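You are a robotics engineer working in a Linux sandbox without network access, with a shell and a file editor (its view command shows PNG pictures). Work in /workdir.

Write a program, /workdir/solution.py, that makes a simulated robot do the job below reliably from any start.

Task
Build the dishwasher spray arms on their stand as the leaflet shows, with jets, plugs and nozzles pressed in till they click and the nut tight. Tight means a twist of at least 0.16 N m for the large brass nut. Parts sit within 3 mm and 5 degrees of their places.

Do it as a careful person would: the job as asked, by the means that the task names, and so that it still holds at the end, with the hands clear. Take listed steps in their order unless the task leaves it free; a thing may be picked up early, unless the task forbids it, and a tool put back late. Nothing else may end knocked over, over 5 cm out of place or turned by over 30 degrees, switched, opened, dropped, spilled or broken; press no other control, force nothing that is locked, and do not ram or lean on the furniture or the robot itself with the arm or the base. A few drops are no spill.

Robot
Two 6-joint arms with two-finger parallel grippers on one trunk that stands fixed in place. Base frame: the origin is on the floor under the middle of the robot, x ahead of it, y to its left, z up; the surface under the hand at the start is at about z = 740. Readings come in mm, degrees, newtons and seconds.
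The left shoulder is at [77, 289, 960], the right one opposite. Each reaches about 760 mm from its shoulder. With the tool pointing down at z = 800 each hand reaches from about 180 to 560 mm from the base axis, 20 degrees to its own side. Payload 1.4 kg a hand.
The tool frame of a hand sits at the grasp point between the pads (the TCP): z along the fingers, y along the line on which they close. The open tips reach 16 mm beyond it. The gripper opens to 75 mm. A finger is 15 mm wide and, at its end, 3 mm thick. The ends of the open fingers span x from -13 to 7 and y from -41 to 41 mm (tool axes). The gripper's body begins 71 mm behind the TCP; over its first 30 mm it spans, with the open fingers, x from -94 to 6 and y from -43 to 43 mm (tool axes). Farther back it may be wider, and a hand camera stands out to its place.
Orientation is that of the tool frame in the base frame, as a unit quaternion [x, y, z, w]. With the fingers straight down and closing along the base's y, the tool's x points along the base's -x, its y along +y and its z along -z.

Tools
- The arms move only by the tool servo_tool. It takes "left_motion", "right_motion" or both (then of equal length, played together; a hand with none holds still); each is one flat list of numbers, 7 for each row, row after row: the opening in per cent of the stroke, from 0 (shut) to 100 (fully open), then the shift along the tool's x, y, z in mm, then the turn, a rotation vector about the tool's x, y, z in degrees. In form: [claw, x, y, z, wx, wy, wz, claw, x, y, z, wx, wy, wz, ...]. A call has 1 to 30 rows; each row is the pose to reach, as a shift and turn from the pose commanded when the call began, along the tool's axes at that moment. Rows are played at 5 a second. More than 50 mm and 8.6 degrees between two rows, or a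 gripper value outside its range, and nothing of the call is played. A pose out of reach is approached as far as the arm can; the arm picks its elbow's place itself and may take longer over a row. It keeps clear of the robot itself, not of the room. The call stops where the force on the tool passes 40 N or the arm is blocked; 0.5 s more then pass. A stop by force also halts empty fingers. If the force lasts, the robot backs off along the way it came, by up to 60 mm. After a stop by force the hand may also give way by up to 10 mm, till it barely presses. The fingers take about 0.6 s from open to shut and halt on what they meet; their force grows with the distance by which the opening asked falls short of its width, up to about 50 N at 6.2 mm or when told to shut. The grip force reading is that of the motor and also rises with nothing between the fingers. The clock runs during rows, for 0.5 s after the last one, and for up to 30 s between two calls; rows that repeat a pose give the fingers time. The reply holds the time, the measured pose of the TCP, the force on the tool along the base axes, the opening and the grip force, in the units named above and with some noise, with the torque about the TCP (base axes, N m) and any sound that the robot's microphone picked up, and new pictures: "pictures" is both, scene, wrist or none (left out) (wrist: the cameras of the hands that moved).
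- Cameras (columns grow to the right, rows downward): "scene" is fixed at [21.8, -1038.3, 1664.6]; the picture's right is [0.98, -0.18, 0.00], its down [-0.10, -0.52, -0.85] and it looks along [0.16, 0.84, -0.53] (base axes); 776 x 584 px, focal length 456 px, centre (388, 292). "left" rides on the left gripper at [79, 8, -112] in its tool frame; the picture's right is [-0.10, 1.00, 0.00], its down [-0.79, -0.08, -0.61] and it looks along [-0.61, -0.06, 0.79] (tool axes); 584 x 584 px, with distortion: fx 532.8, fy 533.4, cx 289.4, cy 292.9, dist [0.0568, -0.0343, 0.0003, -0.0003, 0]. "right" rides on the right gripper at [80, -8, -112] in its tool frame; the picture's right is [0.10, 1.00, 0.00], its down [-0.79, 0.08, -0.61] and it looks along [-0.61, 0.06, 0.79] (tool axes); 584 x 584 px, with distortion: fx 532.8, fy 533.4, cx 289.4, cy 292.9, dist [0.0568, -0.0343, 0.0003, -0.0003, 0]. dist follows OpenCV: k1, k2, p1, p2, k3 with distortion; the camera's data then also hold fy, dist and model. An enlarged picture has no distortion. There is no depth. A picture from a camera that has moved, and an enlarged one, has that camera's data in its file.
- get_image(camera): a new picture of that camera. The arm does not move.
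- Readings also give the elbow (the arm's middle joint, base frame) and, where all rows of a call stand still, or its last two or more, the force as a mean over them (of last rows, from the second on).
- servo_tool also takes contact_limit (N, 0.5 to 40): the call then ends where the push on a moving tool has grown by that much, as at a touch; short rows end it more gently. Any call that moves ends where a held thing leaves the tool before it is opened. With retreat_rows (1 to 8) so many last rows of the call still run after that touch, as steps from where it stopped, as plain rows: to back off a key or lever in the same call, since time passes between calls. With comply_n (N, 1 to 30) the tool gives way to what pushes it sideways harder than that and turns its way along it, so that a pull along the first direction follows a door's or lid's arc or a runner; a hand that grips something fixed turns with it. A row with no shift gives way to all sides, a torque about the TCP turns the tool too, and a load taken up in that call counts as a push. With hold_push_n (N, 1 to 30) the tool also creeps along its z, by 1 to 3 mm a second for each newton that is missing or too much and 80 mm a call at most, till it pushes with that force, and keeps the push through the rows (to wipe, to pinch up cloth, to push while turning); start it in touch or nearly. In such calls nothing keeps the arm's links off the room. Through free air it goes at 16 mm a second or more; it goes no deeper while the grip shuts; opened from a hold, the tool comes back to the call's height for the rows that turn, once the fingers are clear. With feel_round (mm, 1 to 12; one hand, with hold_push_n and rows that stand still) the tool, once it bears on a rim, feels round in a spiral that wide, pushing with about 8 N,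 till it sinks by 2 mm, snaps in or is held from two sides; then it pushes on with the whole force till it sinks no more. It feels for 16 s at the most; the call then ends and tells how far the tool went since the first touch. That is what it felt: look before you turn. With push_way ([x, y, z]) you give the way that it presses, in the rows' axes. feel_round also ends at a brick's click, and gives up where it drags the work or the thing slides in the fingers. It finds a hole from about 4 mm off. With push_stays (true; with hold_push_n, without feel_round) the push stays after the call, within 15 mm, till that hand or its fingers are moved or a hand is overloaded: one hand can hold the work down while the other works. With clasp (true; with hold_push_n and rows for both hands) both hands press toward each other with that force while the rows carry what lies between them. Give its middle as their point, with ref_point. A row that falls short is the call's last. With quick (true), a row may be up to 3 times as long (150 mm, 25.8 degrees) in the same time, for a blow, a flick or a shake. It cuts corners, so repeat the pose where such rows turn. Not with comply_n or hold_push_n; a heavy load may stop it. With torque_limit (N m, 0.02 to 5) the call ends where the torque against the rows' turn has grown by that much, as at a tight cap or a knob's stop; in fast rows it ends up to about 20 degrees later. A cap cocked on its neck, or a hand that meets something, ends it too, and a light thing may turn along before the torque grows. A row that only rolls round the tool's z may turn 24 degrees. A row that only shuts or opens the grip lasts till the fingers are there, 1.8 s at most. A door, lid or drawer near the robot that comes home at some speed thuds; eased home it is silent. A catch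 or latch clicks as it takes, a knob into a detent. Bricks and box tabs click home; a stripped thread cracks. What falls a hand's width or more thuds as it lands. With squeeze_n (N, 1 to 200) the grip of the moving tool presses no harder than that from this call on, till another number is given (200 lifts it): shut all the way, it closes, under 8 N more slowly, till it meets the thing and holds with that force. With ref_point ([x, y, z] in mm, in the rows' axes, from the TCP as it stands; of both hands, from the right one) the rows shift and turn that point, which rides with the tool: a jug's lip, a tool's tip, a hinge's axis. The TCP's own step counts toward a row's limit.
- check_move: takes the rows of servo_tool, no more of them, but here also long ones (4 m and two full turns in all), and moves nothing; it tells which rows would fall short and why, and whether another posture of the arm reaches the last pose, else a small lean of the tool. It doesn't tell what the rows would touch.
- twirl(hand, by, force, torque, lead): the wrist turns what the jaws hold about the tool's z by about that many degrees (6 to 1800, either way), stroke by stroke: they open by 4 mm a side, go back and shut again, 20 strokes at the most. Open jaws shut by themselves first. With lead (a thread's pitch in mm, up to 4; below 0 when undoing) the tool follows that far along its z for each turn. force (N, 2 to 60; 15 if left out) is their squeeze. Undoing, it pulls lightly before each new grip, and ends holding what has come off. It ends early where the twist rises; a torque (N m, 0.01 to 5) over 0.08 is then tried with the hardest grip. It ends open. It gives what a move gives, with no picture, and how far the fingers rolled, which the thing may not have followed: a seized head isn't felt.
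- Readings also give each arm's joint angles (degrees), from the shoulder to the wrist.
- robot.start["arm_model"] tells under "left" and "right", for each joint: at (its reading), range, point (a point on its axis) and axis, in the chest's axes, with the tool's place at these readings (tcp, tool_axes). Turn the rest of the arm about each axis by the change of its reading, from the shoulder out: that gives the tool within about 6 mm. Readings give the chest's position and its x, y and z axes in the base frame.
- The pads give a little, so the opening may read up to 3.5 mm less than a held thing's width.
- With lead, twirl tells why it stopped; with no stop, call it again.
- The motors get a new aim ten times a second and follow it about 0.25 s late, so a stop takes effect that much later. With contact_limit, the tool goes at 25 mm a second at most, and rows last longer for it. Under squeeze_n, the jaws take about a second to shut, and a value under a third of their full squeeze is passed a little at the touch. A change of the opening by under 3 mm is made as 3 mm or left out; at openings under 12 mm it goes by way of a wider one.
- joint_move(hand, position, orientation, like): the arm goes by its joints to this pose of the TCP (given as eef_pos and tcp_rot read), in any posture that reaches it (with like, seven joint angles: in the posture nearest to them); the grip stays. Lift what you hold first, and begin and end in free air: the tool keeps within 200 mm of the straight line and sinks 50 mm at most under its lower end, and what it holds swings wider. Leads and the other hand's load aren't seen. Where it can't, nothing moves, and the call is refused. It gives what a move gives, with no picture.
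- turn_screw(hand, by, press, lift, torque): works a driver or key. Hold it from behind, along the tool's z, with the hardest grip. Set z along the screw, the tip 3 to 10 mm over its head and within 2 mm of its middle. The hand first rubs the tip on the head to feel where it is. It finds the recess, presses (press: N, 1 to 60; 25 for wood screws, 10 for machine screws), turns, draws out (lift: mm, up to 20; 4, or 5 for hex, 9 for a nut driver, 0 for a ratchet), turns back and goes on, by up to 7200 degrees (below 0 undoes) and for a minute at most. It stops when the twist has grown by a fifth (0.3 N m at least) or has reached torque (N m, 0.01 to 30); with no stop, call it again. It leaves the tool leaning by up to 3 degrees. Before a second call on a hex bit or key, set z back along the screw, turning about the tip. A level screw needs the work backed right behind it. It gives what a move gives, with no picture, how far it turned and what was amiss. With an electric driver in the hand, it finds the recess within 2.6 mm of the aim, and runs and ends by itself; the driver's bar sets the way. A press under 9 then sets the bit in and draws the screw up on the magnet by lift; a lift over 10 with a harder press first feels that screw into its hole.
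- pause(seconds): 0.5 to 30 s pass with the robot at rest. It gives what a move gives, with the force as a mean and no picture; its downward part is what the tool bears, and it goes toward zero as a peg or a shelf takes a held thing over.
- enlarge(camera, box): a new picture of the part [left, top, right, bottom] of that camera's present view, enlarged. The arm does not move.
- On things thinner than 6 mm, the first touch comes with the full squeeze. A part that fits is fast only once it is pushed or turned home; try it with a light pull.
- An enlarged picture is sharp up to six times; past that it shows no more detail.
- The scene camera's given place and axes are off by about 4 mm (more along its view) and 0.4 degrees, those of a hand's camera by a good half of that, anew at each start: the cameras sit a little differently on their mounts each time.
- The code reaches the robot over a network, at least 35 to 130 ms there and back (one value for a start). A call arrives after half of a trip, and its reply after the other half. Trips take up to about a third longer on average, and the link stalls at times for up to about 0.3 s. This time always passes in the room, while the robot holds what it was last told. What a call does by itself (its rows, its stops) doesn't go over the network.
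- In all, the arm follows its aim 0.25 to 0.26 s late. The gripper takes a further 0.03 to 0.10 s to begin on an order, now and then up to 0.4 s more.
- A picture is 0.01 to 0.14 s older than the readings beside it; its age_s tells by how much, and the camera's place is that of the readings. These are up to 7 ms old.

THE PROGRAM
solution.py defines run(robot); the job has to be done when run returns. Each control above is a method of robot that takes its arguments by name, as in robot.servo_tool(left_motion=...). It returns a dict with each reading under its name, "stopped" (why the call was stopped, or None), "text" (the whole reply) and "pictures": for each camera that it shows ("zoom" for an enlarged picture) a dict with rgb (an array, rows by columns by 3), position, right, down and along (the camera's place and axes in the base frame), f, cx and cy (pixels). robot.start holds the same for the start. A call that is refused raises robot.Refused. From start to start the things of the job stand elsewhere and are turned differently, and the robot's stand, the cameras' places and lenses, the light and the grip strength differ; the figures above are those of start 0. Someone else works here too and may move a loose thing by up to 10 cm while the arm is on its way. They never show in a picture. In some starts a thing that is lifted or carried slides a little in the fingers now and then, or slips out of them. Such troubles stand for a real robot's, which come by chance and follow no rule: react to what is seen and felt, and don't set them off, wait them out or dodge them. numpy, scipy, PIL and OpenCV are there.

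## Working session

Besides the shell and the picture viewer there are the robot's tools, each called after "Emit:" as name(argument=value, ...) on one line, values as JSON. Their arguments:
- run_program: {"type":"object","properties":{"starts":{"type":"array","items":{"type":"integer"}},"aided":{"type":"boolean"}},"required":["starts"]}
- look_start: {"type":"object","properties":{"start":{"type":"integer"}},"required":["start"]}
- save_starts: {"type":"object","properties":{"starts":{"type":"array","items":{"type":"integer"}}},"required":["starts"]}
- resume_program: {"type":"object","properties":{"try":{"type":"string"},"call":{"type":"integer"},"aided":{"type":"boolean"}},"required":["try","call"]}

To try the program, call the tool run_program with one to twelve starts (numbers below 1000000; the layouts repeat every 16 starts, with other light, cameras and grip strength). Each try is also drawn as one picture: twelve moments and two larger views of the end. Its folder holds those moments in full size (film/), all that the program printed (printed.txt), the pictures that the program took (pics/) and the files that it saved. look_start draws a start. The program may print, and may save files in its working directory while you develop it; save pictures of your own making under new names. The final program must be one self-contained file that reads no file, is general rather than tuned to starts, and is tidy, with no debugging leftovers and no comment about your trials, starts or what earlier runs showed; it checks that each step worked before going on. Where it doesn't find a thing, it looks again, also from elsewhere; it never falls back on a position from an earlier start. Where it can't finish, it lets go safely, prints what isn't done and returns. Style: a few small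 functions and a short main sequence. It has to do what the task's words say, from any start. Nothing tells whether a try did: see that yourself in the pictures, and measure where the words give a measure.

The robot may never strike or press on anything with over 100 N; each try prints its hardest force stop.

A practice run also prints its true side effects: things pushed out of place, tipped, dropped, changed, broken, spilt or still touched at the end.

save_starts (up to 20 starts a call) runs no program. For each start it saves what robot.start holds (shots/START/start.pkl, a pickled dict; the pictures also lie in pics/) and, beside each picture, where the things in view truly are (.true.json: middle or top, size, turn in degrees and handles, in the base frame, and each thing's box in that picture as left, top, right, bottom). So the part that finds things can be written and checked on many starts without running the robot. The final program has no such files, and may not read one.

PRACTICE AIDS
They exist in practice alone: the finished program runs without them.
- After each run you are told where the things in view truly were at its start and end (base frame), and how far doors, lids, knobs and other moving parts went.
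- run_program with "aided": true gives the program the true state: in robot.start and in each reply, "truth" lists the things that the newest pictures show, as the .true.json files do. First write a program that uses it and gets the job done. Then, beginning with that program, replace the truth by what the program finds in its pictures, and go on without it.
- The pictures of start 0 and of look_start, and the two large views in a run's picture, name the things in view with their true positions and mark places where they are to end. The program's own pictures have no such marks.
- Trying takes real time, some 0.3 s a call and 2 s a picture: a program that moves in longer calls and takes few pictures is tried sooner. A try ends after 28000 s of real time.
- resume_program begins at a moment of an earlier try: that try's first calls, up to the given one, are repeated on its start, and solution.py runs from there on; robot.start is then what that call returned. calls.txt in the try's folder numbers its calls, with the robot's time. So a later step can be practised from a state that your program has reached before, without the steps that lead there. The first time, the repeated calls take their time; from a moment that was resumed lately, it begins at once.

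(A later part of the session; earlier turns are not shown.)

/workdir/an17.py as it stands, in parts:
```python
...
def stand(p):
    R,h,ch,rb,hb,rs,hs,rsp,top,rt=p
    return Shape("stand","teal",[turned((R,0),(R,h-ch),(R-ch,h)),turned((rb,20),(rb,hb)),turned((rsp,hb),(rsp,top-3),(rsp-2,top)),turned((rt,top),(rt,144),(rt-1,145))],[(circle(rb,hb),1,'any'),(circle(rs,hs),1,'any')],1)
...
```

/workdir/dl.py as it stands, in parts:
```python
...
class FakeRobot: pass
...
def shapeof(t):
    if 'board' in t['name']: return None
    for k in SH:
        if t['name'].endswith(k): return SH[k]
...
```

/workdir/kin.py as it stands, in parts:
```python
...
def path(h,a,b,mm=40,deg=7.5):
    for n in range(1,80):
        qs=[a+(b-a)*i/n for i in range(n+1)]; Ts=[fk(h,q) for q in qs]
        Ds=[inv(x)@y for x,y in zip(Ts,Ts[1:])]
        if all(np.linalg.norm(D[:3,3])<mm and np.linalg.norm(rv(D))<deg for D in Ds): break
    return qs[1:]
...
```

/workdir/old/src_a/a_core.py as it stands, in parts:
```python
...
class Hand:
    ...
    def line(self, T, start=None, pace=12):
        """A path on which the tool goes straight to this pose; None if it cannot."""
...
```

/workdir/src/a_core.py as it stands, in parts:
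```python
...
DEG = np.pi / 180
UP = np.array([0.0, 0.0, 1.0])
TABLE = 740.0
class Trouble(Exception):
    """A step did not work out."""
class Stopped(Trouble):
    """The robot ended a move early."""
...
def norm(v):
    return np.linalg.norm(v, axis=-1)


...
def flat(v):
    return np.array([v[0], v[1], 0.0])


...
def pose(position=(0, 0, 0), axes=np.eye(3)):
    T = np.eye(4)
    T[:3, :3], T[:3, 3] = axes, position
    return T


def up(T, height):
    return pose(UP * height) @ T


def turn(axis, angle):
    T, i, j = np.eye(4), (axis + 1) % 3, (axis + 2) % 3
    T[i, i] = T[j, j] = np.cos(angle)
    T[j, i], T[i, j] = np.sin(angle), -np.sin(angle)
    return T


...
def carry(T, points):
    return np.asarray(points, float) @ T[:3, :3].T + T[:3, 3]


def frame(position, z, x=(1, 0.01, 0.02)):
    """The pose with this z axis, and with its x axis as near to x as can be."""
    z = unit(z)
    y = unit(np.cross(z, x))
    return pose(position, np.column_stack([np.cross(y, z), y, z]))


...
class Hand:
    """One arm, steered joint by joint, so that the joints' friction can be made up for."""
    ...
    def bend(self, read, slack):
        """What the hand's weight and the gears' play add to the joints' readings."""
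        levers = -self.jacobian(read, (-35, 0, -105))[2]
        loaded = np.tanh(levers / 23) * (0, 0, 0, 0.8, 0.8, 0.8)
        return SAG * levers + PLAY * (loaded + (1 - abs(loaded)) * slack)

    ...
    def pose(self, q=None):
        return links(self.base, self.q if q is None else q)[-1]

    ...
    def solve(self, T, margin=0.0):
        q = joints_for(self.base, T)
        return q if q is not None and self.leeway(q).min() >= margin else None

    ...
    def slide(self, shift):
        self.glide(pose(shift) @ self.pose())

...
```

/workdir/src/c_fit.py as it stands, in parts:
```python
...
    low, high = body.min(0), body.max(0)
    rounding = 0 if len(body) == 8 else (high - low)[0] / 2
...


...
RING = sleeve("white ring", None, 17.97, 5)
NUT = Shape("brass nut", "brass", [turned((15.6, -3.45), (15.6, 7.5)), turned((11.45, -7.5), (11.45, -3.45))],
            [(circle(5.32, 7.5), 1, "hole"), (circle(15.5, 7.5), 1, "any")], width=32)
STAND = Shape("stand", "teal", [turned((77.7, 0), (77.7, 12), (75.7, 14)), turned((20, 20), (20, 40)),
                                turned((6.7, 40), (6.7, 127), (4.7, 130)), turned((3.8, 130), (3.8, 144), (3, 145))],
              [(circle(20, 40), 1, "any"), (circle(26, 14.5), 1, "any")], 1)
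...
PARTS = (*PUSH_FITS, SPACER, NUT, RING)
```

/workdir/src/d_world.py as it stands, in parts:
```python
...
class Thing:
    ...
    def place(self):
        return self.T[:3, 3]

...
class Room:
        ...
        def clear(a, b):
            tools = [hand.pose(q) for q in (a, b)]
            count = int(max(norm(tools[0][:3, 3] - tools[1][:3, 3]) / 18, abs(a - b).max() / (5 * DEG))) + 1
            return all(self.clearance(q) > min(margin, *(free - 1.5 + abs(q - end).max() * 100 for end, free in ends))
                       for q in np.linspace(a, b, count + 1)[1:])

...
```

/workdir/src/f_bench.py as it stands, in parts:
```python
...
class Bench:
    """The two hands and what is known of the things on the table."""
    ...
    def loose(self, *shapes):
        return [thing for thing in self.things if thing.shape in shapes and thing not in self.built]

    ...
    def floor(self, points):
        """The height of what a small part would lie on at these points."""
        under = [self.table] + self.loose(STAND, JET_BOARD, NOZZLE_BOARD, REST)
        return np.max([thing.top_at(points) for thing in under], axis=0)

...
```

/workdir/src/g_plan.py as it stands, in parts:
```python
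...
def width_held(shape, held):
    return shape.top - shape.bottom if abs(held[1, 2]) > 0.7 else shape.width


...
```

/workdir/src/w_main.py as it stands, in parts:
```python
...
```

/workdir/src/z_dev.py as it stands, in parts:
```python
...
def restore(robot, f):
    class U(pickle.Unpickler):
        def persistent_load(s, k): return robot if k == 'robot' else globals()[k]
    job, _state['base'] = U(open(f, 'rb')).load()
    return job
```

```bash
                yield max(hand.strain(q) for q in path) + np.exp(-gap / 6) + 3 * abs(angle - last) + abs(hand.q - path[0]).max() / 3, hand, path


def swing(bench, arm, target, within):
    """Pushes a spray arm round till it points this way."""
    for _ in range(8):
        now = bearing(arm.T[:3, 0])
        angle = (target - now + np.pi) % (2 * np.pi) - np.pi
        note('swing', now / DEG, target / DEG)  #D
        if abs(angle) < within:
            return
        steps = [np.clip(angle, -most * DEG, most * DEG) for most in (110, 70, 40, 20)]
        for step in dict.fromkeys(steps + [-np.sign(angle) * most * DEG for most in (110, 70)]):
            if ways := list(pushes(bench, arm, now, step)):
                break
        else:
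            raise Trouble(f"the {arm.shape.name} cannot be turned")
        _, hand, path = min(ways, key=cheapest)
        hand.gap = 0
        bench.travel(hand, path[0])
        arm.T = arm.T @ turn(2, step)
        hand.follow(path[1:-4] + path[-5:-4] * 2 + path[-4:])
        find_angles(bench, bench.sight(arm.place, 300, 0))
    raise Trouble(f"the {arm.shape.name} does not turn as it should")


def line_up(bench):
    """Turns the rinse arm till it lies along the wash arm."""
    for _ in range(3):
        lower, upper = (bearing(arm.T[:3, 0]) for arm in bench.arms())
        if abs(half_turn(lower - upper)) < 3.5 * DEG:
            return
        swing(bench, bench.arms()[1], upper + half_turn(lower - upper), 3 * DEG)


# ---------------------------------------------------------------- jets, plugs and nozzles

def hole_goal(shape, T, hole):
    across = bearing(T[:3, 1]) + np.r_[-30:31:15, 150:211:15] * DEG
    leans = {-46: 0, -52: 0.3} | ({-22: 0, -34: 0} if shape is PLUG else {})
    return Goal(carry(T, hole) + UP * 6, leans, across, (0, 14, 32))


def next_hole(bench, arm, shape):
    """Chooses the hole that is filled next; turns the arm first if that pays."""
    holes = [hole for hole, part in arm.shape.holes if part is shape]
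    side = np.sign(np.median([thing.place[1] for thing in bench.search(shape)]))

    def costs(T):
        now, arm.T = arm.T, T
        planners = [Planner(bench, shape, hole_goal(shape, T, hole)._replace(leans={-46: 0})) for hole in holes]
        arm.T = now
        return [min([7] + [cost + 1.5 * (hand.side != side) for (hand, _), cost in planner.onward.items()]) for planner in planners]

    if min(now := costs(arm.T)) > 1.2:
        turns = {angle: costs(arm.T @ turn(2, angle * DEG)) for angle in range(-165, 181, 15) if angle}
        angle = min(turns, key=lambda angle: min(turns[angle]) + np.mean(turns[angle]) / 2 + abs(angle) / 300)
        note('holes', np.array(now), angle, np.array(turns[angle]))  #D
        if min(turns[angle]) < min(now) - 0.8:
            swing(bench, arm, bearing(arm.T[:3, 0]) + angle * DEG, 7 * DEG)
            now = costs(arm.T)
    note('holes', np.array(now))  #D
    return holes[np.argmin(now)]


def measure(hand, arm, hole, level):
    """Measures the held part and the bar in one picture. Gives the bar's pose."""
    view = refit_load(hand, hand.close_up(carry(level, hole + block(46 if arm.shape.top > 10 else 66, 18, 0, 20))))
    T, score = fit([view], arm.shape, level, near(level, (0.6, 0.6, 1), (0.1, 0.1, 0.75), level[:3, :3]), (6, 4, 2, 1, 0.6, 0.4))
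    rel = inverse(T) @ hand.pose() @ hand.load.T; note('measure', carry(rel, UP * hand.load.shape.bottom) - hole, rel[:2, 2] / DEG, (T - arm.T)[:3, 3], T[:3, 2] / DEG, score); show(view, view.load, (arm.shape, T), text='aim %.2f' % score)  #D
    if score < 0.3:
        raise Trouble(f"the {arm.shape.name} is not where it was")
    return T


def aim(hand, arm, hole, azimuth):
    """Brings the stem's tip just over the hole, tilted as the bar will tilt under the push."""
    tilt = twist([0, 0, 0, *np.cross(UP, arm.T[:3, 0]) * np.sign(hole[0]) * 0.88 / arm.shape.top])
    level = arm.T
    for attempt in range(7):
        level = measure(hand, arm, hole, level)
        tip, mouth = carry(hand.load.T, UP * hand.load.shape.bottom), carry(level, hole)
        axes, arc = tilt @ upright(hand.load.T, mouth, azimuth), hand.arc(tip)
        off = hand.where(tip) - mouth
        landing = norm((off - arc / arc[2] * (off[2] - 1))[:2])
        note('landing', landing, off[2])  #D
        if landing < 0.45 + 0.05 * attempt and off[2] < 5:
            break
        if off[2] > 9:
            hand.glide(placed(axes, tip, mouth + arc / arc[2] * 5))
            hand.settle(placed(axes, tip, mouth + arc / arc[2] * 5), tip, 0.8, arc, 1.2, 0.8 * DEG, tries=3)
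        else:
            hand.settle(placed(axes, tip, mouth + UP + arc / arc[2] * 2), tip, 0.3, arc, 1.0, 1.2 * DEG, tries=4)
    arm.T = frame(arm.place, UP, level[:3, 0])
    return tip


def press_in(bench, shape):
    """Puts one jet, plug or nozzle into the upper arm and presses it till it clicks."""
    arm = bench.arms()[-1]
    hole = next_hole(bench, arm, shape)
    hand, tool = fetch(bench, shape, hole_goal(shape, arm.T, hole))
    bench.travel(hand, hand.solve(up(tool, 24)))
    for _ in range(3):
        tip = aim(hand, arm, hole, bearing(tool[:3, 1]) - np.pi / 2)
        hand.sounds, above = "", hand.pose()
        hand.sink(tip, 6 + abs(hole[0]) * 0.88 / arm.shape.top)
        for force in (7, 13, 17, 21):
            if "snap" not in hand.sounds:
                hand.push(tip, -UP * force)
                note('push', force, hand.where(tip) - carry(arm.T, hole), hand.reply[hand.name + '_wrist_force'], hand.opening)  #D
        if "snap" not in hand.sounds: show(hand.close_up(carry(arm.T, hole + block(40, 18, -10, 20))), text='no snap')  #D
        hand.push(tip, -UP, rows=2)
        if "snap" in hand.sounds:
            release(hand, 5)
            arm.shape = filled(arm.shape, hole, shape)
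            return
        hand.glide(up(above, 8), pace=6)
    raise Trouble(f"a {shape.name} does not click in")


# ---------------------------------------------------------------- the nut

NUT_GRIP = np.array([3.0, 0.0, 14.0])
PITCH = 1.25


def set_nut(bench):
    """Sets the nut on the end of the spindle."""
    hand, tool = over_spindle(bench, NUT, {lean: abs(lean - 35) / 25 for lean in range(25, 56, 5)}, 144)
    azimuth, middle = bearing(hand.pose()[:3, 1]) - np.pi / 2, hand.load.place
    hand.glide(tool(158), pace=8)
    for _ in range(3):
        foot, arc = spindle_end(bench, hand), hand.arc(middle)
        for attempt in range(2):
            hover = upright(hand.load.T, foot + UP * 151.5 + arc / arc[2] * 4, azimuth)
            hand.settle(hover, hand.load.place, 0.4, arc, 1.2, tries=5)
            foot = foot if attempt else spindle_end(bench, hand)
        hand.sink(middle, 11)
        refit_load(hand)
        note('nut down', hand.where(hand.load.place) - foot)  #D
        if hand.where(hand.load.place)[2] - foot[2] < 148.5:
            nut = release(hand, 14)
            nut.T = pose(bench.stand.place + UP * 144.2)
            bench.things.append(nut)
            return bench.built.append(nut)
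        hand.glide(upright(hand.load.T, foot + UP * 158, azimuth), pace=6)
    raise Trouble("the nut does not go on the thread")


def measure_nut(bench, hand, middle):
    """Where the nut is, and the gap between it and the ring."""
    view = hand.close_up(middle + block(24, 24, -26, 14))
    T, sure = max((fit([view], NUT, pose(middle + UP * rise), near(pose(middle), (4, 4, 3), (0.5, 0.5, 0.5)), (4, 2, 1, 0.6, 0.4, 0.3))
                   for rise in (0, -3, 3)), key=best_fit)
    view.hide(NUT, T)
    under = pose(T[:3, 3] + UP * (123 + TABLE - middle[2]))
    S, score = max((fit([view], RING, up(under, rise), near(under, (0.4, 0.4, 4), (0.2, 0.2, 0.2)), (2, 1, 0.6, 0.4, 0.3))
                    for rise in (0, -2, 2)), key=best_fit)
    note('nut', T[:3, 3], T[2, 3] - S[2, 3] - 12.5, sure, score, [(x['centre'], x['yaw']) for x in truth('nut')]); show(view, (NUT, T), (RING, S), text='nut')  #D
    if sure < 0.3:
        raise Trouble("the nut is not on the spindle")
    return T[:3, 3], T[2, 3] - S[2, 3] - 12.5


def widest_stroke(bench, middle):
    """The hand, the lean and the azimuths of the longest turn about the nut."""
    ways = []
    for hand, lean in itertools.product(bench.hands, np.arange(30, 61, 5) * DEG):
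        room, run = Room([thing for thing in bench.things if thing is not bench.built[-1]], hand, 46), []
        for azimuth in bearing(middle - hand.base) + np.arange(-110, 111, 5) * DEG:
            q = hand.solve(placed(leaning(azimuth, lean), NUT_GRIP, middle), 6 * DEG)
            run = run + [azimuth] if q is not None and hand.strain(q) < 1.5 and room.clearance(q) > 2 else []
            ways.append((abs(lean - 35 * DEG) / (2 * DEG) - min(len(run), 30), hand, lean, run))
    return min(ways, key=cheapest)[1:]


def tighten(bench):
    """Screws the nut down, stroke by stroke, till it resists with well over the twist that is asked."""
    nut = bench.built[-1]
    hand, lean, azimuths = widest_stroke(bench, bench.stand.place + UP * 136)
    note('stroke', hand.name, lean / DEG, len(azimuths) * 5)  #D
    if len(azimuths) < 6:
        raise Trouble("the nut is out of reach")

    def tool(azimuth):
        return placed(leaning(azimuth, lean), NUT_GRIP, middle + UP)

    middle, gap, hand.gap = nut.place, nut.place[2] - TABLE - SEATS[-1], 46
    bench.travel(hand, hand.solve(up(tool(azimuths[-1]), 25)))
    middle, _ = measure_nut(bench, hand, middle)
    hand.glide(tool(azimuths[-1]), pace=7)
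    advance = PITCH * (azimuths[-1] - azimuths[0]) / (2 * np.pi)
    for stroke in range(int(18 / advance)):
        if stroke % 3 == 0:
            middle, gap = measure_nut(bench, hand, middle)
            nut.T = pose(bench.stand.place + UP * (SEATS[-1] + gap))
            hand.settle(tool(azimuths[-1]), NUT_GRIP, 1.5, tries=1)
        hand.grip(0, 25, 6)
        try:
            hand.follow([hand.solve(tool(azimuth), -3 * DEG) for azimuth in azimuths[-2::-1]], **({"torque_limit": 0.25} if gap < 1.5 else {}))
            tight = False
        except Stopped:
            tight = gap < 1.5
        note('stroke', stroke, gap, hand.opening, hand.reply[hand.name + '_moment'], hand.sounds)  #D
        hand.grip(46, 200, 3)
        if tight and measure_nut(bench, hand, middle)[1] < 0.7:
            return hand.slide(unit(UP - hand.pose()[:3, 2]) * 45)
        middle, gap = middle - UP * min(advance, max(gap, 0)), gap - advance
        now = azimuths[0] + (bearing(hand.pose()[:3, 1]) - np.pi / 2 - azimuths[0] + 1) % (2 * np.pi) - 1
        hand.follow([hand.solve(tool(azimuth), -3 * DEG) for azimuth in azimuths if azimuth > now or azimuth == azimuths[-1]])
    raise Trouble("the nut does not get tight")
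E
cat > src/w_main.py <<'E'


# ---------------------------------------------------------------- the job

def recover(bench):
    """After a step that went wrong: gets the hands clear and brings what is known up to date."""
    for hand in bench.hands:
        if hand.load and hand.opening < 4:
            bench.last_seen[hand.load.shape], hand.load = flat(hand.where(PINCH)) + UP * TABLE, None
        if bench.room(hand).clearance(hand.q) < 10:
            with contextlib.suppress(Trouble):
                hand.slide(UP * 35)
    if bench.stand:
        find_stand(bench)


def persist(bench, step, *arguments):
    """Does a step; tries it again, a few times, if it goes wrong."""
    for attempts_left in range(4, -1, -1):
        try:
            if attempts_left < 4:
                recover(bench)
            return step(bench, *arguments)
        except Trouble as trouble:
            print(f"Trouble: {trouble}.")
            note('TROUBLE', trouble)  #D
            if not attempts_left:
                raise


def clear_hands(bench):
    for hand in bench.hands:
        bench.park(hand)


STEPS = [("calibrating at the leaflet", find_leaflet), ("finding the parts", Bench.survey),
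         ("the lower ring", thread, RING), ("the wash arm", thread, WASH_ARM),
         *[(f"jet {n + 1}", press_in, JET) for n in range(6)], *[(f"plug {n + 1}", press_in, PLUG) for n in range(2)],
         ("the spacer", thread, SPACER), ("the rinse arm", thread, RINSE_ARM),
         *[(f"nozzle {n + 1}", press_in, NOZZLE) for n in range(4)], ("lining up the arms", line_up),
         ("the upper ring", thread, RING), ("the nut", set_nut), ("tightening the nut", tighten),
         ("clearing the hands", clear_hands)]
E
python - <<'E'
s=open('/workdir/src/a_core.py').read()
s=s.replace('import itertools\n','import collections\nimport contextlib\nimport itertools\n')
open('/workdir/src/a_core.py','w').write(s)
s=open('/workdir/src/c_fit.py').read()
s=s.replace('''PIN = Shape(''','''SPINDLE = Shape("spindle", None, [turned((6.7, 105), (6.7, 127), (4.7, 130)), STAND.bodies[-1]], [(circle(3, 145), 1, "any")])
PIN = Shape(''').replace('[turned((3.9, 130), (3.9, 144), (3, 145))],\n            [(circle(radius','STAND.bodies[-1:],\n            [(circle(radius')
s=s.replace('''def fit(views''','''def clearness(view, shape, T, reach):
    """How clearly there are edges within this reach of where a pose puts them."""
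    points, normals, kinds = edge_points(view, shape, T)
    if len(points) < 8:
        return 0
    _, clear = find_edges(view, view.pixels(carry(T, points)), normals, kinds, shape.colour, reach * view.scale(T[:3, 3]), 0)
    return np.nansum(clear) / (np.isfinite(clear).sum() + 30)


def fit(views''')
open('/workdir/src/c_fit.py','w').write(s)
s=open('/workdir/src/d_world.py').read()
s=s.replace('''def hand_balls(hand, gap, load=None):''','''def held_balls(load):
    balls = load.balls()
    return np.column_stack([carry(load.T, balls[:, :3]), balls[:, 3]])


def hand_balls(hand, gap, load=None):''').replace('''    if load:
        own = load.balls()
        balls.append(np.column_stack([carry(load.T, own[:, :3]), own[:, 3]]))
    return np.vstack(balls)''','''    return np.vstack(balls + ([held_balls(load)] if load else []))''')
s=s.replace('''        solids = [solid for thing in things for solid in thing.solids()]''','''        solids = [(to_solid @ inverse(thing.T), *rest) for thing in things for to_solid, *rest in thing.shape.solids]''')
a=s.index('    def solids(self)'); b=s.index('    def top_at')
s=s[:a]+s[b:]
s=s.replace('''        heights = np.zeros(len(points))
        for to_solid, half, rounding in self.solids():
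            inside = norm(np.maximum(abs(carry(to_solid, points)) - half, 0)[:, :2]) <= rounding
            heights = np.maximum(heights, inside * (inverse(to_solid)[2, 3] + half[2]))''','''        heights, local = np.zeros(len(points)), carry(inverse(self.T), points)
        for to_solid, half, rounding in self.shape.solids:
            inside = norm(np.maximum(abs(carry(to_solid, local)) - half, 0)[:, :2]) <= rounding
            heights = np.maximum(heights, inside * (self.place[2] - to_solid[2, 3] + half[2]))''')
open('/workdir/src/d_world.py','w').write(s)
s=open('/workdir/src/c_fit.py').read()
s=s.replace('''        self.width = width or 2 * self.radius
''','''        self.width = width or 2 * self.radius
        self.solids = [solid(body) for body in bodies]
''').replace('''class Shape:''','''def solid(body):
    """A body as a box or a cylinder: (inverse pose, half sizes, radius of the upright edges)."""
    low, high = body.min(0), body.max(0)
    rounding = 0 if len(body) == 8 else (high - low)[0] / 2
    return pose(-(low + high) / 2), (high - low) / 2 - (rounding, rounding, 0), rounding


class Shape:''')
open('/workdir/src/c_fit.py','w').write(s)
s=open('/workdir/src/f_bench.py').read()
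s=s.replace('self.leaflet = None','self.leaflet = self.stand = None').replace('''    def forget(''','''    def arms(self):
        return self.built[1:4:2]

    def forget(''').replace('''        steel, green = self.loose(WASH_ARM)[0], self.loose(RINSE_ARM)[0]''','''        self.stand, steel, green = (self.loose(shape)[0] for shape in (STAND, WASH_ARM, RINSE_ARM))''')
open('/workdir/src/f_bench.py','w').write(s)
E
cat > src/x2.py <<'E'
def run(robot):
    rb = Rec(robot, LIMIT)
    try:
        if RESUME:
            bench, first = restore(rb, RESUME)
            for hand in bench.hands: hand.take(rb.start)
        else:
            bench, first = Bench(rb), 0
        for index, (name, *step) in enumerate(STEPS):
            if index < first or index >= LAST: continue
            note('=====', index, name, 'cpu', int(time.process_time()))
            persist(bench, *step)
            checkpoint((bench, index + 1), '%02d' % (index + 1))
        note('DONE')
    except Exception as e:
        import traceback; note('FAILED', traceback.format_exc()[-900:])
E
echo "LIMIT, RESUME, LAST = 3000, None, 99" > src/x0.py; ./mk.sh x0 x2; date
```

```text
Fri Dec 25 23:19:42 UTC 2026
```

```bash
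cd /workdir; cat > dry.py <<'E'
from dl import *
import traceback
OUT=[]; VERB=len(sys.argv)>2 and sys.argv[-1]=='v'
def note(*a):
    if VERB and a[0] not in('gripped','landing','push','stroke','entered','down','nut down'): print('  ',*[np.round(x,2) if isinstance(x,(float,np.floating)) else x for x in a],flush=True)
    if a[0] in ('TROUBLE',): OUT.append('!'+str(a[1]))
def show(*a,**k): pass
def keep(v,*a): return v
def tr(*a): pass
def truth(*a): return []
N=collections.Counter()
class V:
    load=None
    def __init__(s,h): s.hand=h
def play(s,aims,**k):
    N['calls']+=1; s.aim=aims[-1]; s.opening=s.gap if s.gap>0 else getattr(s,'w',0)
    if k: raise Stopped('torque')
def setq(s,q): s.read=q-s.offsets-s.bend(q-s.offsets,s.slack)
def follow(s,path,**k):
    if any(q is None for q in path): raise Trouble('cannot reach (follow) '+traceback.extract_stack()[-3].name)
    setq(s,path[-1]); play(s,[s.read],**k)
def settle(s,T,*a,**k): follow(s,[s.solve(T,-3*DEG)]); return 0
def sink(s,p,d): s.slide(-UP*d); s.sounds='snap'
Hand.play=play; Hand.follow=follow; Hand.settle=settle; Hand.sink=sink; Hand.push=lambda *a,**k:None
Hand.picture=Hand.close_up=lambda s,*a:V(s)
def refit(b,h,t): pass
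def refit_load(h,v=None): return V(h)
_pick=pick
def pick(b,t,g): g.hand.w=width_held(t.shape,g.held); N['pick']+=1; OUT.append(g.hand.name[0].upper()+'%.1f'%g.cost); _pick(b,t,g)
_rel=release
def release(h,*a): h.last=_rel(h,*a); return h.last
def identify(s,h,shapes,spot):
    T=h.last.T; ax=T[:3,2]; T=pose(T[:3,3]) if abs(ax[2])>.9 else frame(T[:3,3],flat(ax),UP); s.things.append(Thing(shapes[0],up(T,s.floor(T[None,:3,3])[0]-carry(T,shapes[0].cloud)[:,2].min()))); OUT.append('>'); N['stage']+=1
Bench.identify=identify
def search(s,shape):
    if not s.loose(shape): raise Trouble('none '+shape.name)
    return s.loose(shape)
Bench.search=search
def spindle_end(b,h): return b.stand.place
def fit(views,shape,T,*a): return T,1
def find_angles(b,v): N['swing']+=1; OUT.append('~')
def find_stand(b): pass
def measure(h,arm,hole,level): return level
def measure_nut(b,h,m): return m,m[2]-TABLE-135.5
rng=np.random.default_rng(0)
for d in sorted(sum([glob.glob('runs/%s'%x) for x in sys.argv[1].split(',')],[])):
    b=restore(FakeRobot(),glob.glob(d+'/cp_surveyed.pkl')[0]) if os.path.exists(d+'/cp_surveyed.pkl') else restore(FakeRobot(),d+'/cp_02.pkl')[0]
    b.stand=b.loose(STAND)[0]
    for t in b.things:
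        if not hasattr(t.shape,'solids'): t.shape.solids=[solid(x) for x in t.shape.bodies]
    for t in b.loose(RING,NUT):
        if t.place[2]<742: b.things.remove(t)
    for t in pickle.load(open(d+'/things.pkl','rb')) if os.path.exists(d+'/things.pkl') else []:
        sh=shapeof(t)
        if sh and all(norm(p.place-t['centre'])>14 for p in b.loose(*PARTS)): b.things.append(Thing(sh,pose(t['centre'])@turn(2,t['yaw']*DEG)@turn(1,t['tilt']*DEG)@pose((0,0,-(sh.top+sh.bottom)/2))))
    N.clear(); t0=time.process_time(); line=[]
    for name,*step in STEPS[2:]:
        OUT.clear(); t1=time.process_time()
        if VERB: print(name,flush=True)
        try: step[0](b,*step[1:])
        except Trouble as e:
            line.append('%s %s FAIL %s'%(name,''.join(OUT),e))
            if VERB: traceback.print_exc()
            break
        line.append(''.join(OUT))
    print(d[5:],dict(N),'%.0fs'%(time.process_time()-t0),'\n   ',' | '.join(line),flush=True)
E
timeout 550 python dry.py '035_start3[2-5]' > o1.txt 2>&1 & timeout 550 python dry.py '035_start3[6-9]' > o2.txt 2>&1; wait; cat o1.txt o2.txt | tail -40
```

```text
Traceback (most recent call last):
  File "/workdir/dry.py", line 60, in <module>
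    try: step[0](b,*step[1:])
         ~~~~~~~^^^^^^^^^^^^^
  File "<string>", line 62, in thread
  File "<string>", line 50, in over_spindle
  File "<string>", line 115, in fetch
  File "<string>", line 48, in pick
  File "<string>", line 9, in refit
  File "<string>", line 125, in fit
  File "<string>", line 54, in edge_points
AttributeError: 'V' object has no attribute 'pixels'
Traceback (most recent call last):
  File "/workdir/dry.py", line 60, in <module>
    try: step[0](b,*step[1:])
         ~~~~~~~^^^^^^^^^^^^^
  File "<string>", line 62, in thread
  File "<string>", line 50, in over_spindle
  File "<string>", line 115, in fetch
  File "<string>", line 48, in pick
  File "<string>", line 9, in refit
  File "<string>", line 125, in fit
  File "<string>", line 54, in edge_points
AttributeError: 'V' object has no attribute 'pixels'
```

```bash
cd /workdir; ls; wc -l src/*.py; cat mk.sh; cat dl.py; cat dry.py
```

```text
__pycache__
an16.py
an17.py
an17.txt
cmd.py
dl.py
dry.py
fits.pkl
fix.pkl
kin.py
lg.py
mk.sh
model.pkl
montage.py
notes.txt
o1.txt
o2.txt
old
ov.py
pics
runs
sh.py
shots
solution.py
src
start0
sv.py
t.py
t2.py
v
  355 src/a_core.py
  147 src/b_view.py
  257 src/c_fit.py
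  113 src/d_world.py
  102 src/e_find.py
  195 src/f_bench.py
  157 src/g_plan.py
  120 src/h_handle.py
  350 src/i_build.py
   42 src/w_main.py
    1 src/x0.py
    8 src/x1.py
   16 src/x2.py
   76 src/z_dev.py
 1939 total
#!/bin/bash
cd /workdir; cat src/[a-w]_*.py src/z_dev.py $(for x in "$@"; do echo src/$x.py; done) > solution.py; python -m py_compile solution.py
import sys,glob
for _f in [x[13:-3] for x in sorted(glob.glob('/workdir/src/?_*.py'))]:
    try: exec(open('/workdir/src/%s.py'%_f).read())
    except FileNotFoundError: pass
class FakeRobot: pass
def fakehands(n=0):
    r=FakeRobot(); r.start=pickle.load(open('/workdir/shots/%d/start.pkl'%(n%16),'rb'))
    return {k:Hand(r,k) for k in('left','right')}
def loadrun(d):
    H=fakehands(int(d.split('start')[1].strip('/')))
    V=[loadview(f) for f in sorted(glob.glob(d+'/views/*.png'))]
    for v in V: v.hand=H[v.name]
    try:
        for h,(o,m) in zip(H.values(),pickle.load(open(d+'/cal.pkl','rb'))): h.offsets,h.mount=o,m
    except FileNotFoundError: pass
    return H,V
def tile(ims,c,s,out='v/m.png'):
    ims=[cv2.resize(i,(s,s),interpolation=cv2.INTER_AREA) for i in ims]
    while len(ims)%c: ims.append(ims[0]*0)
    cv2.imwrite(out,np.vstack([np.hstack(ims[i:i+c]) for i in range(0,len(ims),c)])[...,::-1])
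def gn(f,v,it=8,sc=2):
    for i in range(it):
        r=f(v); J=np.array([(f(v+1e-4*e)-r)/1e-4 for e in np.eye(len(v))]).T
        w=1/np.sqrt(1+(r/(sc if i>2 else 30))**2)
        v=v-np.linalg.lstsq(J*w[:,None],r*w,rcond=None)[0]
    return v
def grav(h,q):
    C=links(h.base,q); pts=[(C[2][:3,3]*.5+C[1][:3,3]*.5,1.2,2),(C[2][:3,3]*.5+C[3][:3,3]*.5,1.0,3),(C[4][:3,3],.45,4),((C[6]@[-44,0,-130,1])[:3],.4,5),((C[6]@[-30,0,-90,1])[:3],.7,6)]
    return np.array([sum(np.cross((p-C[j][:3,3])/1000,[0,0,-9.81*m])@C[j][:3,JOINT_AXES[j]] for p,m,n in pts if j<n) for j in range(6)])
SH={'jet':JET,'plug':PLUG,'nozzle':NOZZLE,'spacer':SPACER,'ring':RING,'nut':NUT}
def shapeof(t):
    if 'board' in t['name']: return None
    for k in SH:
        if t['name'].endswith(k): return SH[k]
def loadcal(d):
    H,V=loadrun(d); hs,reads,pl,spots=pickle.load(open(d+'/cal2.pkl','rb'))
    for h,(o,m,b) in zip(H.values(),hs): h.offsets,h.mount,h.base=o,m,b
    for v,r in zip(V,reads): v.read=r; v.locate()
    return H,V,pickle.load(open(d+'/things.pkl','rb'))
def tagof(v): return v.tag if isinstance(v.tag,str) else v.tag['name']
def grid(im,xs,ys,step=10):
    im=im.copy()
    for i,x in enumerate(xs):
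        if abs(x%step)<1e-6: cv2.line(im,(i,0),(i,8),(255,0,0),1); cv2.putText(im,'%d'%x,(i-8,20),0,.35,(255,0,0),1)
    for i,y in enumerate(ys):
        if abs(y%step)<1e-6: cv2.line(im,(0,i),(8,i),(255,0,0),1); cv2.putText(im,'%d'%y,(10,i+4),0,.35,(255,0,0),1)
    return im
def near0(T0,ps,rs):
    return lambda T: np.r_[(T[:3,3]-T0[:3,3])/ps, rotvec(T@inverse(T0))/(np.array(rs)*DEG)]
def views(run,*ns):
    d=sorted(glob.glob('/workdir/runs/%s*'%run))[0]
    return [loadview(d+'/views/%03d.png'%n) for n in ns]
def rectify(v,T,ext,res=30):
    "image on the plane through the thing's axis that faces the camera"
    z=T[:3,2]; s=unit(np.cross(z,T[:3,3]-v.eye)); xs=(np.arange(-ext*res,ext*res)/res).round(4)
    return grid(sample(v.rgb,v.pixels(T[:3,3]+xs[None,:,None]*s+xs[:,None,None]*z),cv2.INTER_CUBIC),xs,xs,2)
def calib(data, make, p0, rounds=4, tilt=3):
    "joint fit of shape parameters and poses; data = [(view, T)]"
    p=np.array(p0,float); Ts=[T for v,T in data]
    for r in range(rounds):
        sh=make(p); H=np.eye(len(p))*2.0; g=np.zeros(len(p)); sc=[]
        for i,(v,_) in enumerate(data):
            T,s=fit([v],sh,Ts[i],near(Ts[i],(3,3,3),(tilt,)*3),(2,1,.6,.4,.3) if r==0 else (.5,.3)); Ts[i]=T; sc.append(s)
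            P,N,K=edge_points(v,sh,T); px=v.pixels(carry(T,P)); scale=v.scale(T[:3,3])
            shift,clear=find_edges(v,px,N,K,sh.colour,max(.3*scale,2),1); use=clear>.15
            P,N,px,shift,w=P[use],N[use],px[use],shift[use],np.sqrt(clear[use]/(1+(shift[use]/.8)**2))
            def allp(s): return np.vstack(s.bodies+[x[0] for x in s.rims])
            A=allp(sh); idx=np.argmin(((P[:,None]-A[None])**2).sum(2),1)
            Jp=np.array([np.sum((v.pixels(carry(T,P+(allp(make(p+e*1e-2))-A)[idx]))-px)*N,1)/1e-2 for e in np.eye(len(p))]).T*w[:,None]
            Jt=np.array([np.sum((v.pixels(carry(T@twist(e*1e-4),P))-px)*N,1)/1e-4 for e in np.eye(6)]).T*w[:,None]
            Q=np.linalg.inv(Jt.T@Jt+np.diag([1e-4]*3+[(1/(tilt*DEG))**2]*3)); B=Jp.T@Jt
            H+=Jp.T@Jp-B@Q@B.T; g+=Jp.T@(shift*w)-B@Q@Jt.T@(shift*w)
        p=p+np.linalg.solve(H,g)
    print(p.round(3),'+-',np.sqrt(np.diag(np.linalg.inv(H))).round(3),np.round(sc,2)); return p,Ts
def loadsweep(s):
    d='/workdir/runs/034_start%d'%s
    r=FakeRobot(); b=restore(r,d+'/cp_swept.pkl'); V=[loadview(f) for f in sorted(glob.glob(d+'/views/*.png'))]
    for v in V: v.hand=b.hands[v.name=='right']
    return b,V,pickle.load(open(d+'/things.pkl','rb'))
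SW=[17,18,19,20,21,22,23,24,26,27,28]
from dl import *
import traceback
OUT=[]; VERB=len(sys.argv)>2 and sys.argv[-1]=='v'
def note(*a):
    if VERB and a[0] not in('gripped','landing','push','stroke','entered','down','nut down'): print('  ',*[np.round(x,2) if isinstance(x,(float,np.floating)) else x for x in a],flush=True)
    if a[0] in ('TROUBLE',): OUT.append('!'+str(a[1]))
def show(*a,**k): pass
def keep(v,*a): return v
def tr(*a): pass
def truth(*a): return []
N=collections.Counter()
class V:
    load=None
    def __init__(s,h): s.hand=h
def play(s,aims,**k):
    N['calls']+=1; s.aim=aims[-1]; s.opening=s.gap if s.gap>0 else getattr(s,'w',0)
    if k: raise Stopped('torque')
def setq(s,q): s.read=q-s.offsets-s.bend(q-s.offsets,s.slack)
def follow(s,path,**k):
    if any(q is None for q in path): raise Trouble('cannot reach (follow) '+traceback.extract_stack()[-3].name)
    setq(s,path[-1]); play(s,[s.read],**k)
def settle(s,T,*a,**k): follow(s,[s.solve(T,-3*DEG)]); return 0
def sink(s,p,d): s.slide(-UP*d); s.sounds='snap'
Hand.play=play; Hand.follow=follow; Hand.settle=settle; Hand.sink=sink; Hand.push=lambda *a,**k:None
Hand.picture=Hand.close_up=lambda s,*a:V(s)
def refit(b,h,t): pass
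def refit_load(h,v=None): return V(h)
_pick=pick
def pick(b,t,g): g.hand.w=width_held(t.shape,g.held); N['pick']+=1; OUT.append(g.hand.name[0].upper()+'%.1f'%g.cost); _pick(b,t,g)
_rel=release
def release(h,*a): h.last=_rel(h,*a); return h.last
def identify(s,h,shapes,spot):
    T=h.last.T; ax=T[:3,2]; T=pose(T[:3,3]) if abs(ax[2])>.9 else frame(T[:3,3],flat(ax),UP); s.things.append(Thing(shapes[0],up(T,s.floor(T[None,:3,3])[0]-carry(T,shapes[0].cloud)[:,2].min()))); OUT.append('>'); N['stage']+=1
Bench.identify=identify
def search(s,shape):
    if not s.loose(shape): raise Trouble('none '+shape.name)
    return s.loose(shape)
Bench.search=search
def spindle_end(b,h): return b.stand.place
def fit(views,shape,T,*a): return T,1
def find_angles(b,v): N['swing']+=1; OUT.append('~')
def find_stand(b): pass
def measure(h,arm,hole,level): return level
def measure_nut(b,h,m): return m,m[2]-TABLE-135.5
rng=np.random.default_rng(0)
for d in sorted(sum([glob.glob('runs/%s'%x) for x in sys.argv[1].split(',')],[])):
    b=restore(FakeRobot(),glob.glob(d+'/cp_surveyed.pkl')[0]) if os.path.exists(d+'/cp_surveyed.pkl') else restore(FakeRobot(),d+'/cp_02.pkl')[0]
    b.stand=b.loose(STAND)[0]
    for t in b.things:
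        if not hasattr(t.shape,'solids'): t.shape.solids=[solid(x) for x in t.shape.bodies]
    for t in b.loose(RING,NUT):
        if t.place[2]<742: b.things.remove(t)
    for t in pickle.load(open(d+'/things.pkl','rb')) if os.path.exists(d+'/things.pkl') else []:
        sh=shapeof(t)
        if sh and all(norm(p.place-t['centre'])>14 for p in b.loose(*PARTS)): b.things.append(Thing(sh,pose(t['centre'])@turn(2,t['yaw']*DEG)@turn(1,t['tilt']*DEG)@pose((0,0,-(sh.top+sh.bottom)/2))))
    N.clear(); t0=time.process_time(); line=[]
    for name,*step in STEPS[2:]:
        OUT.clear(); t1=time.process_time()
        if VERB: print(name,flush=True)
        try: step[0](b,*step[1:])
        except Trouble as e:
            line.append('%s %s FAIL %s'%(name,''.join(OUT),e))
            if VERB: traceback.print_exc()
            break
        line.append(''.join(OUT))
    print(d[5:],dict(N),'%.0fs'%(time.process_time()-t0),'\n   ',' | '.join(line),flush=True)
```

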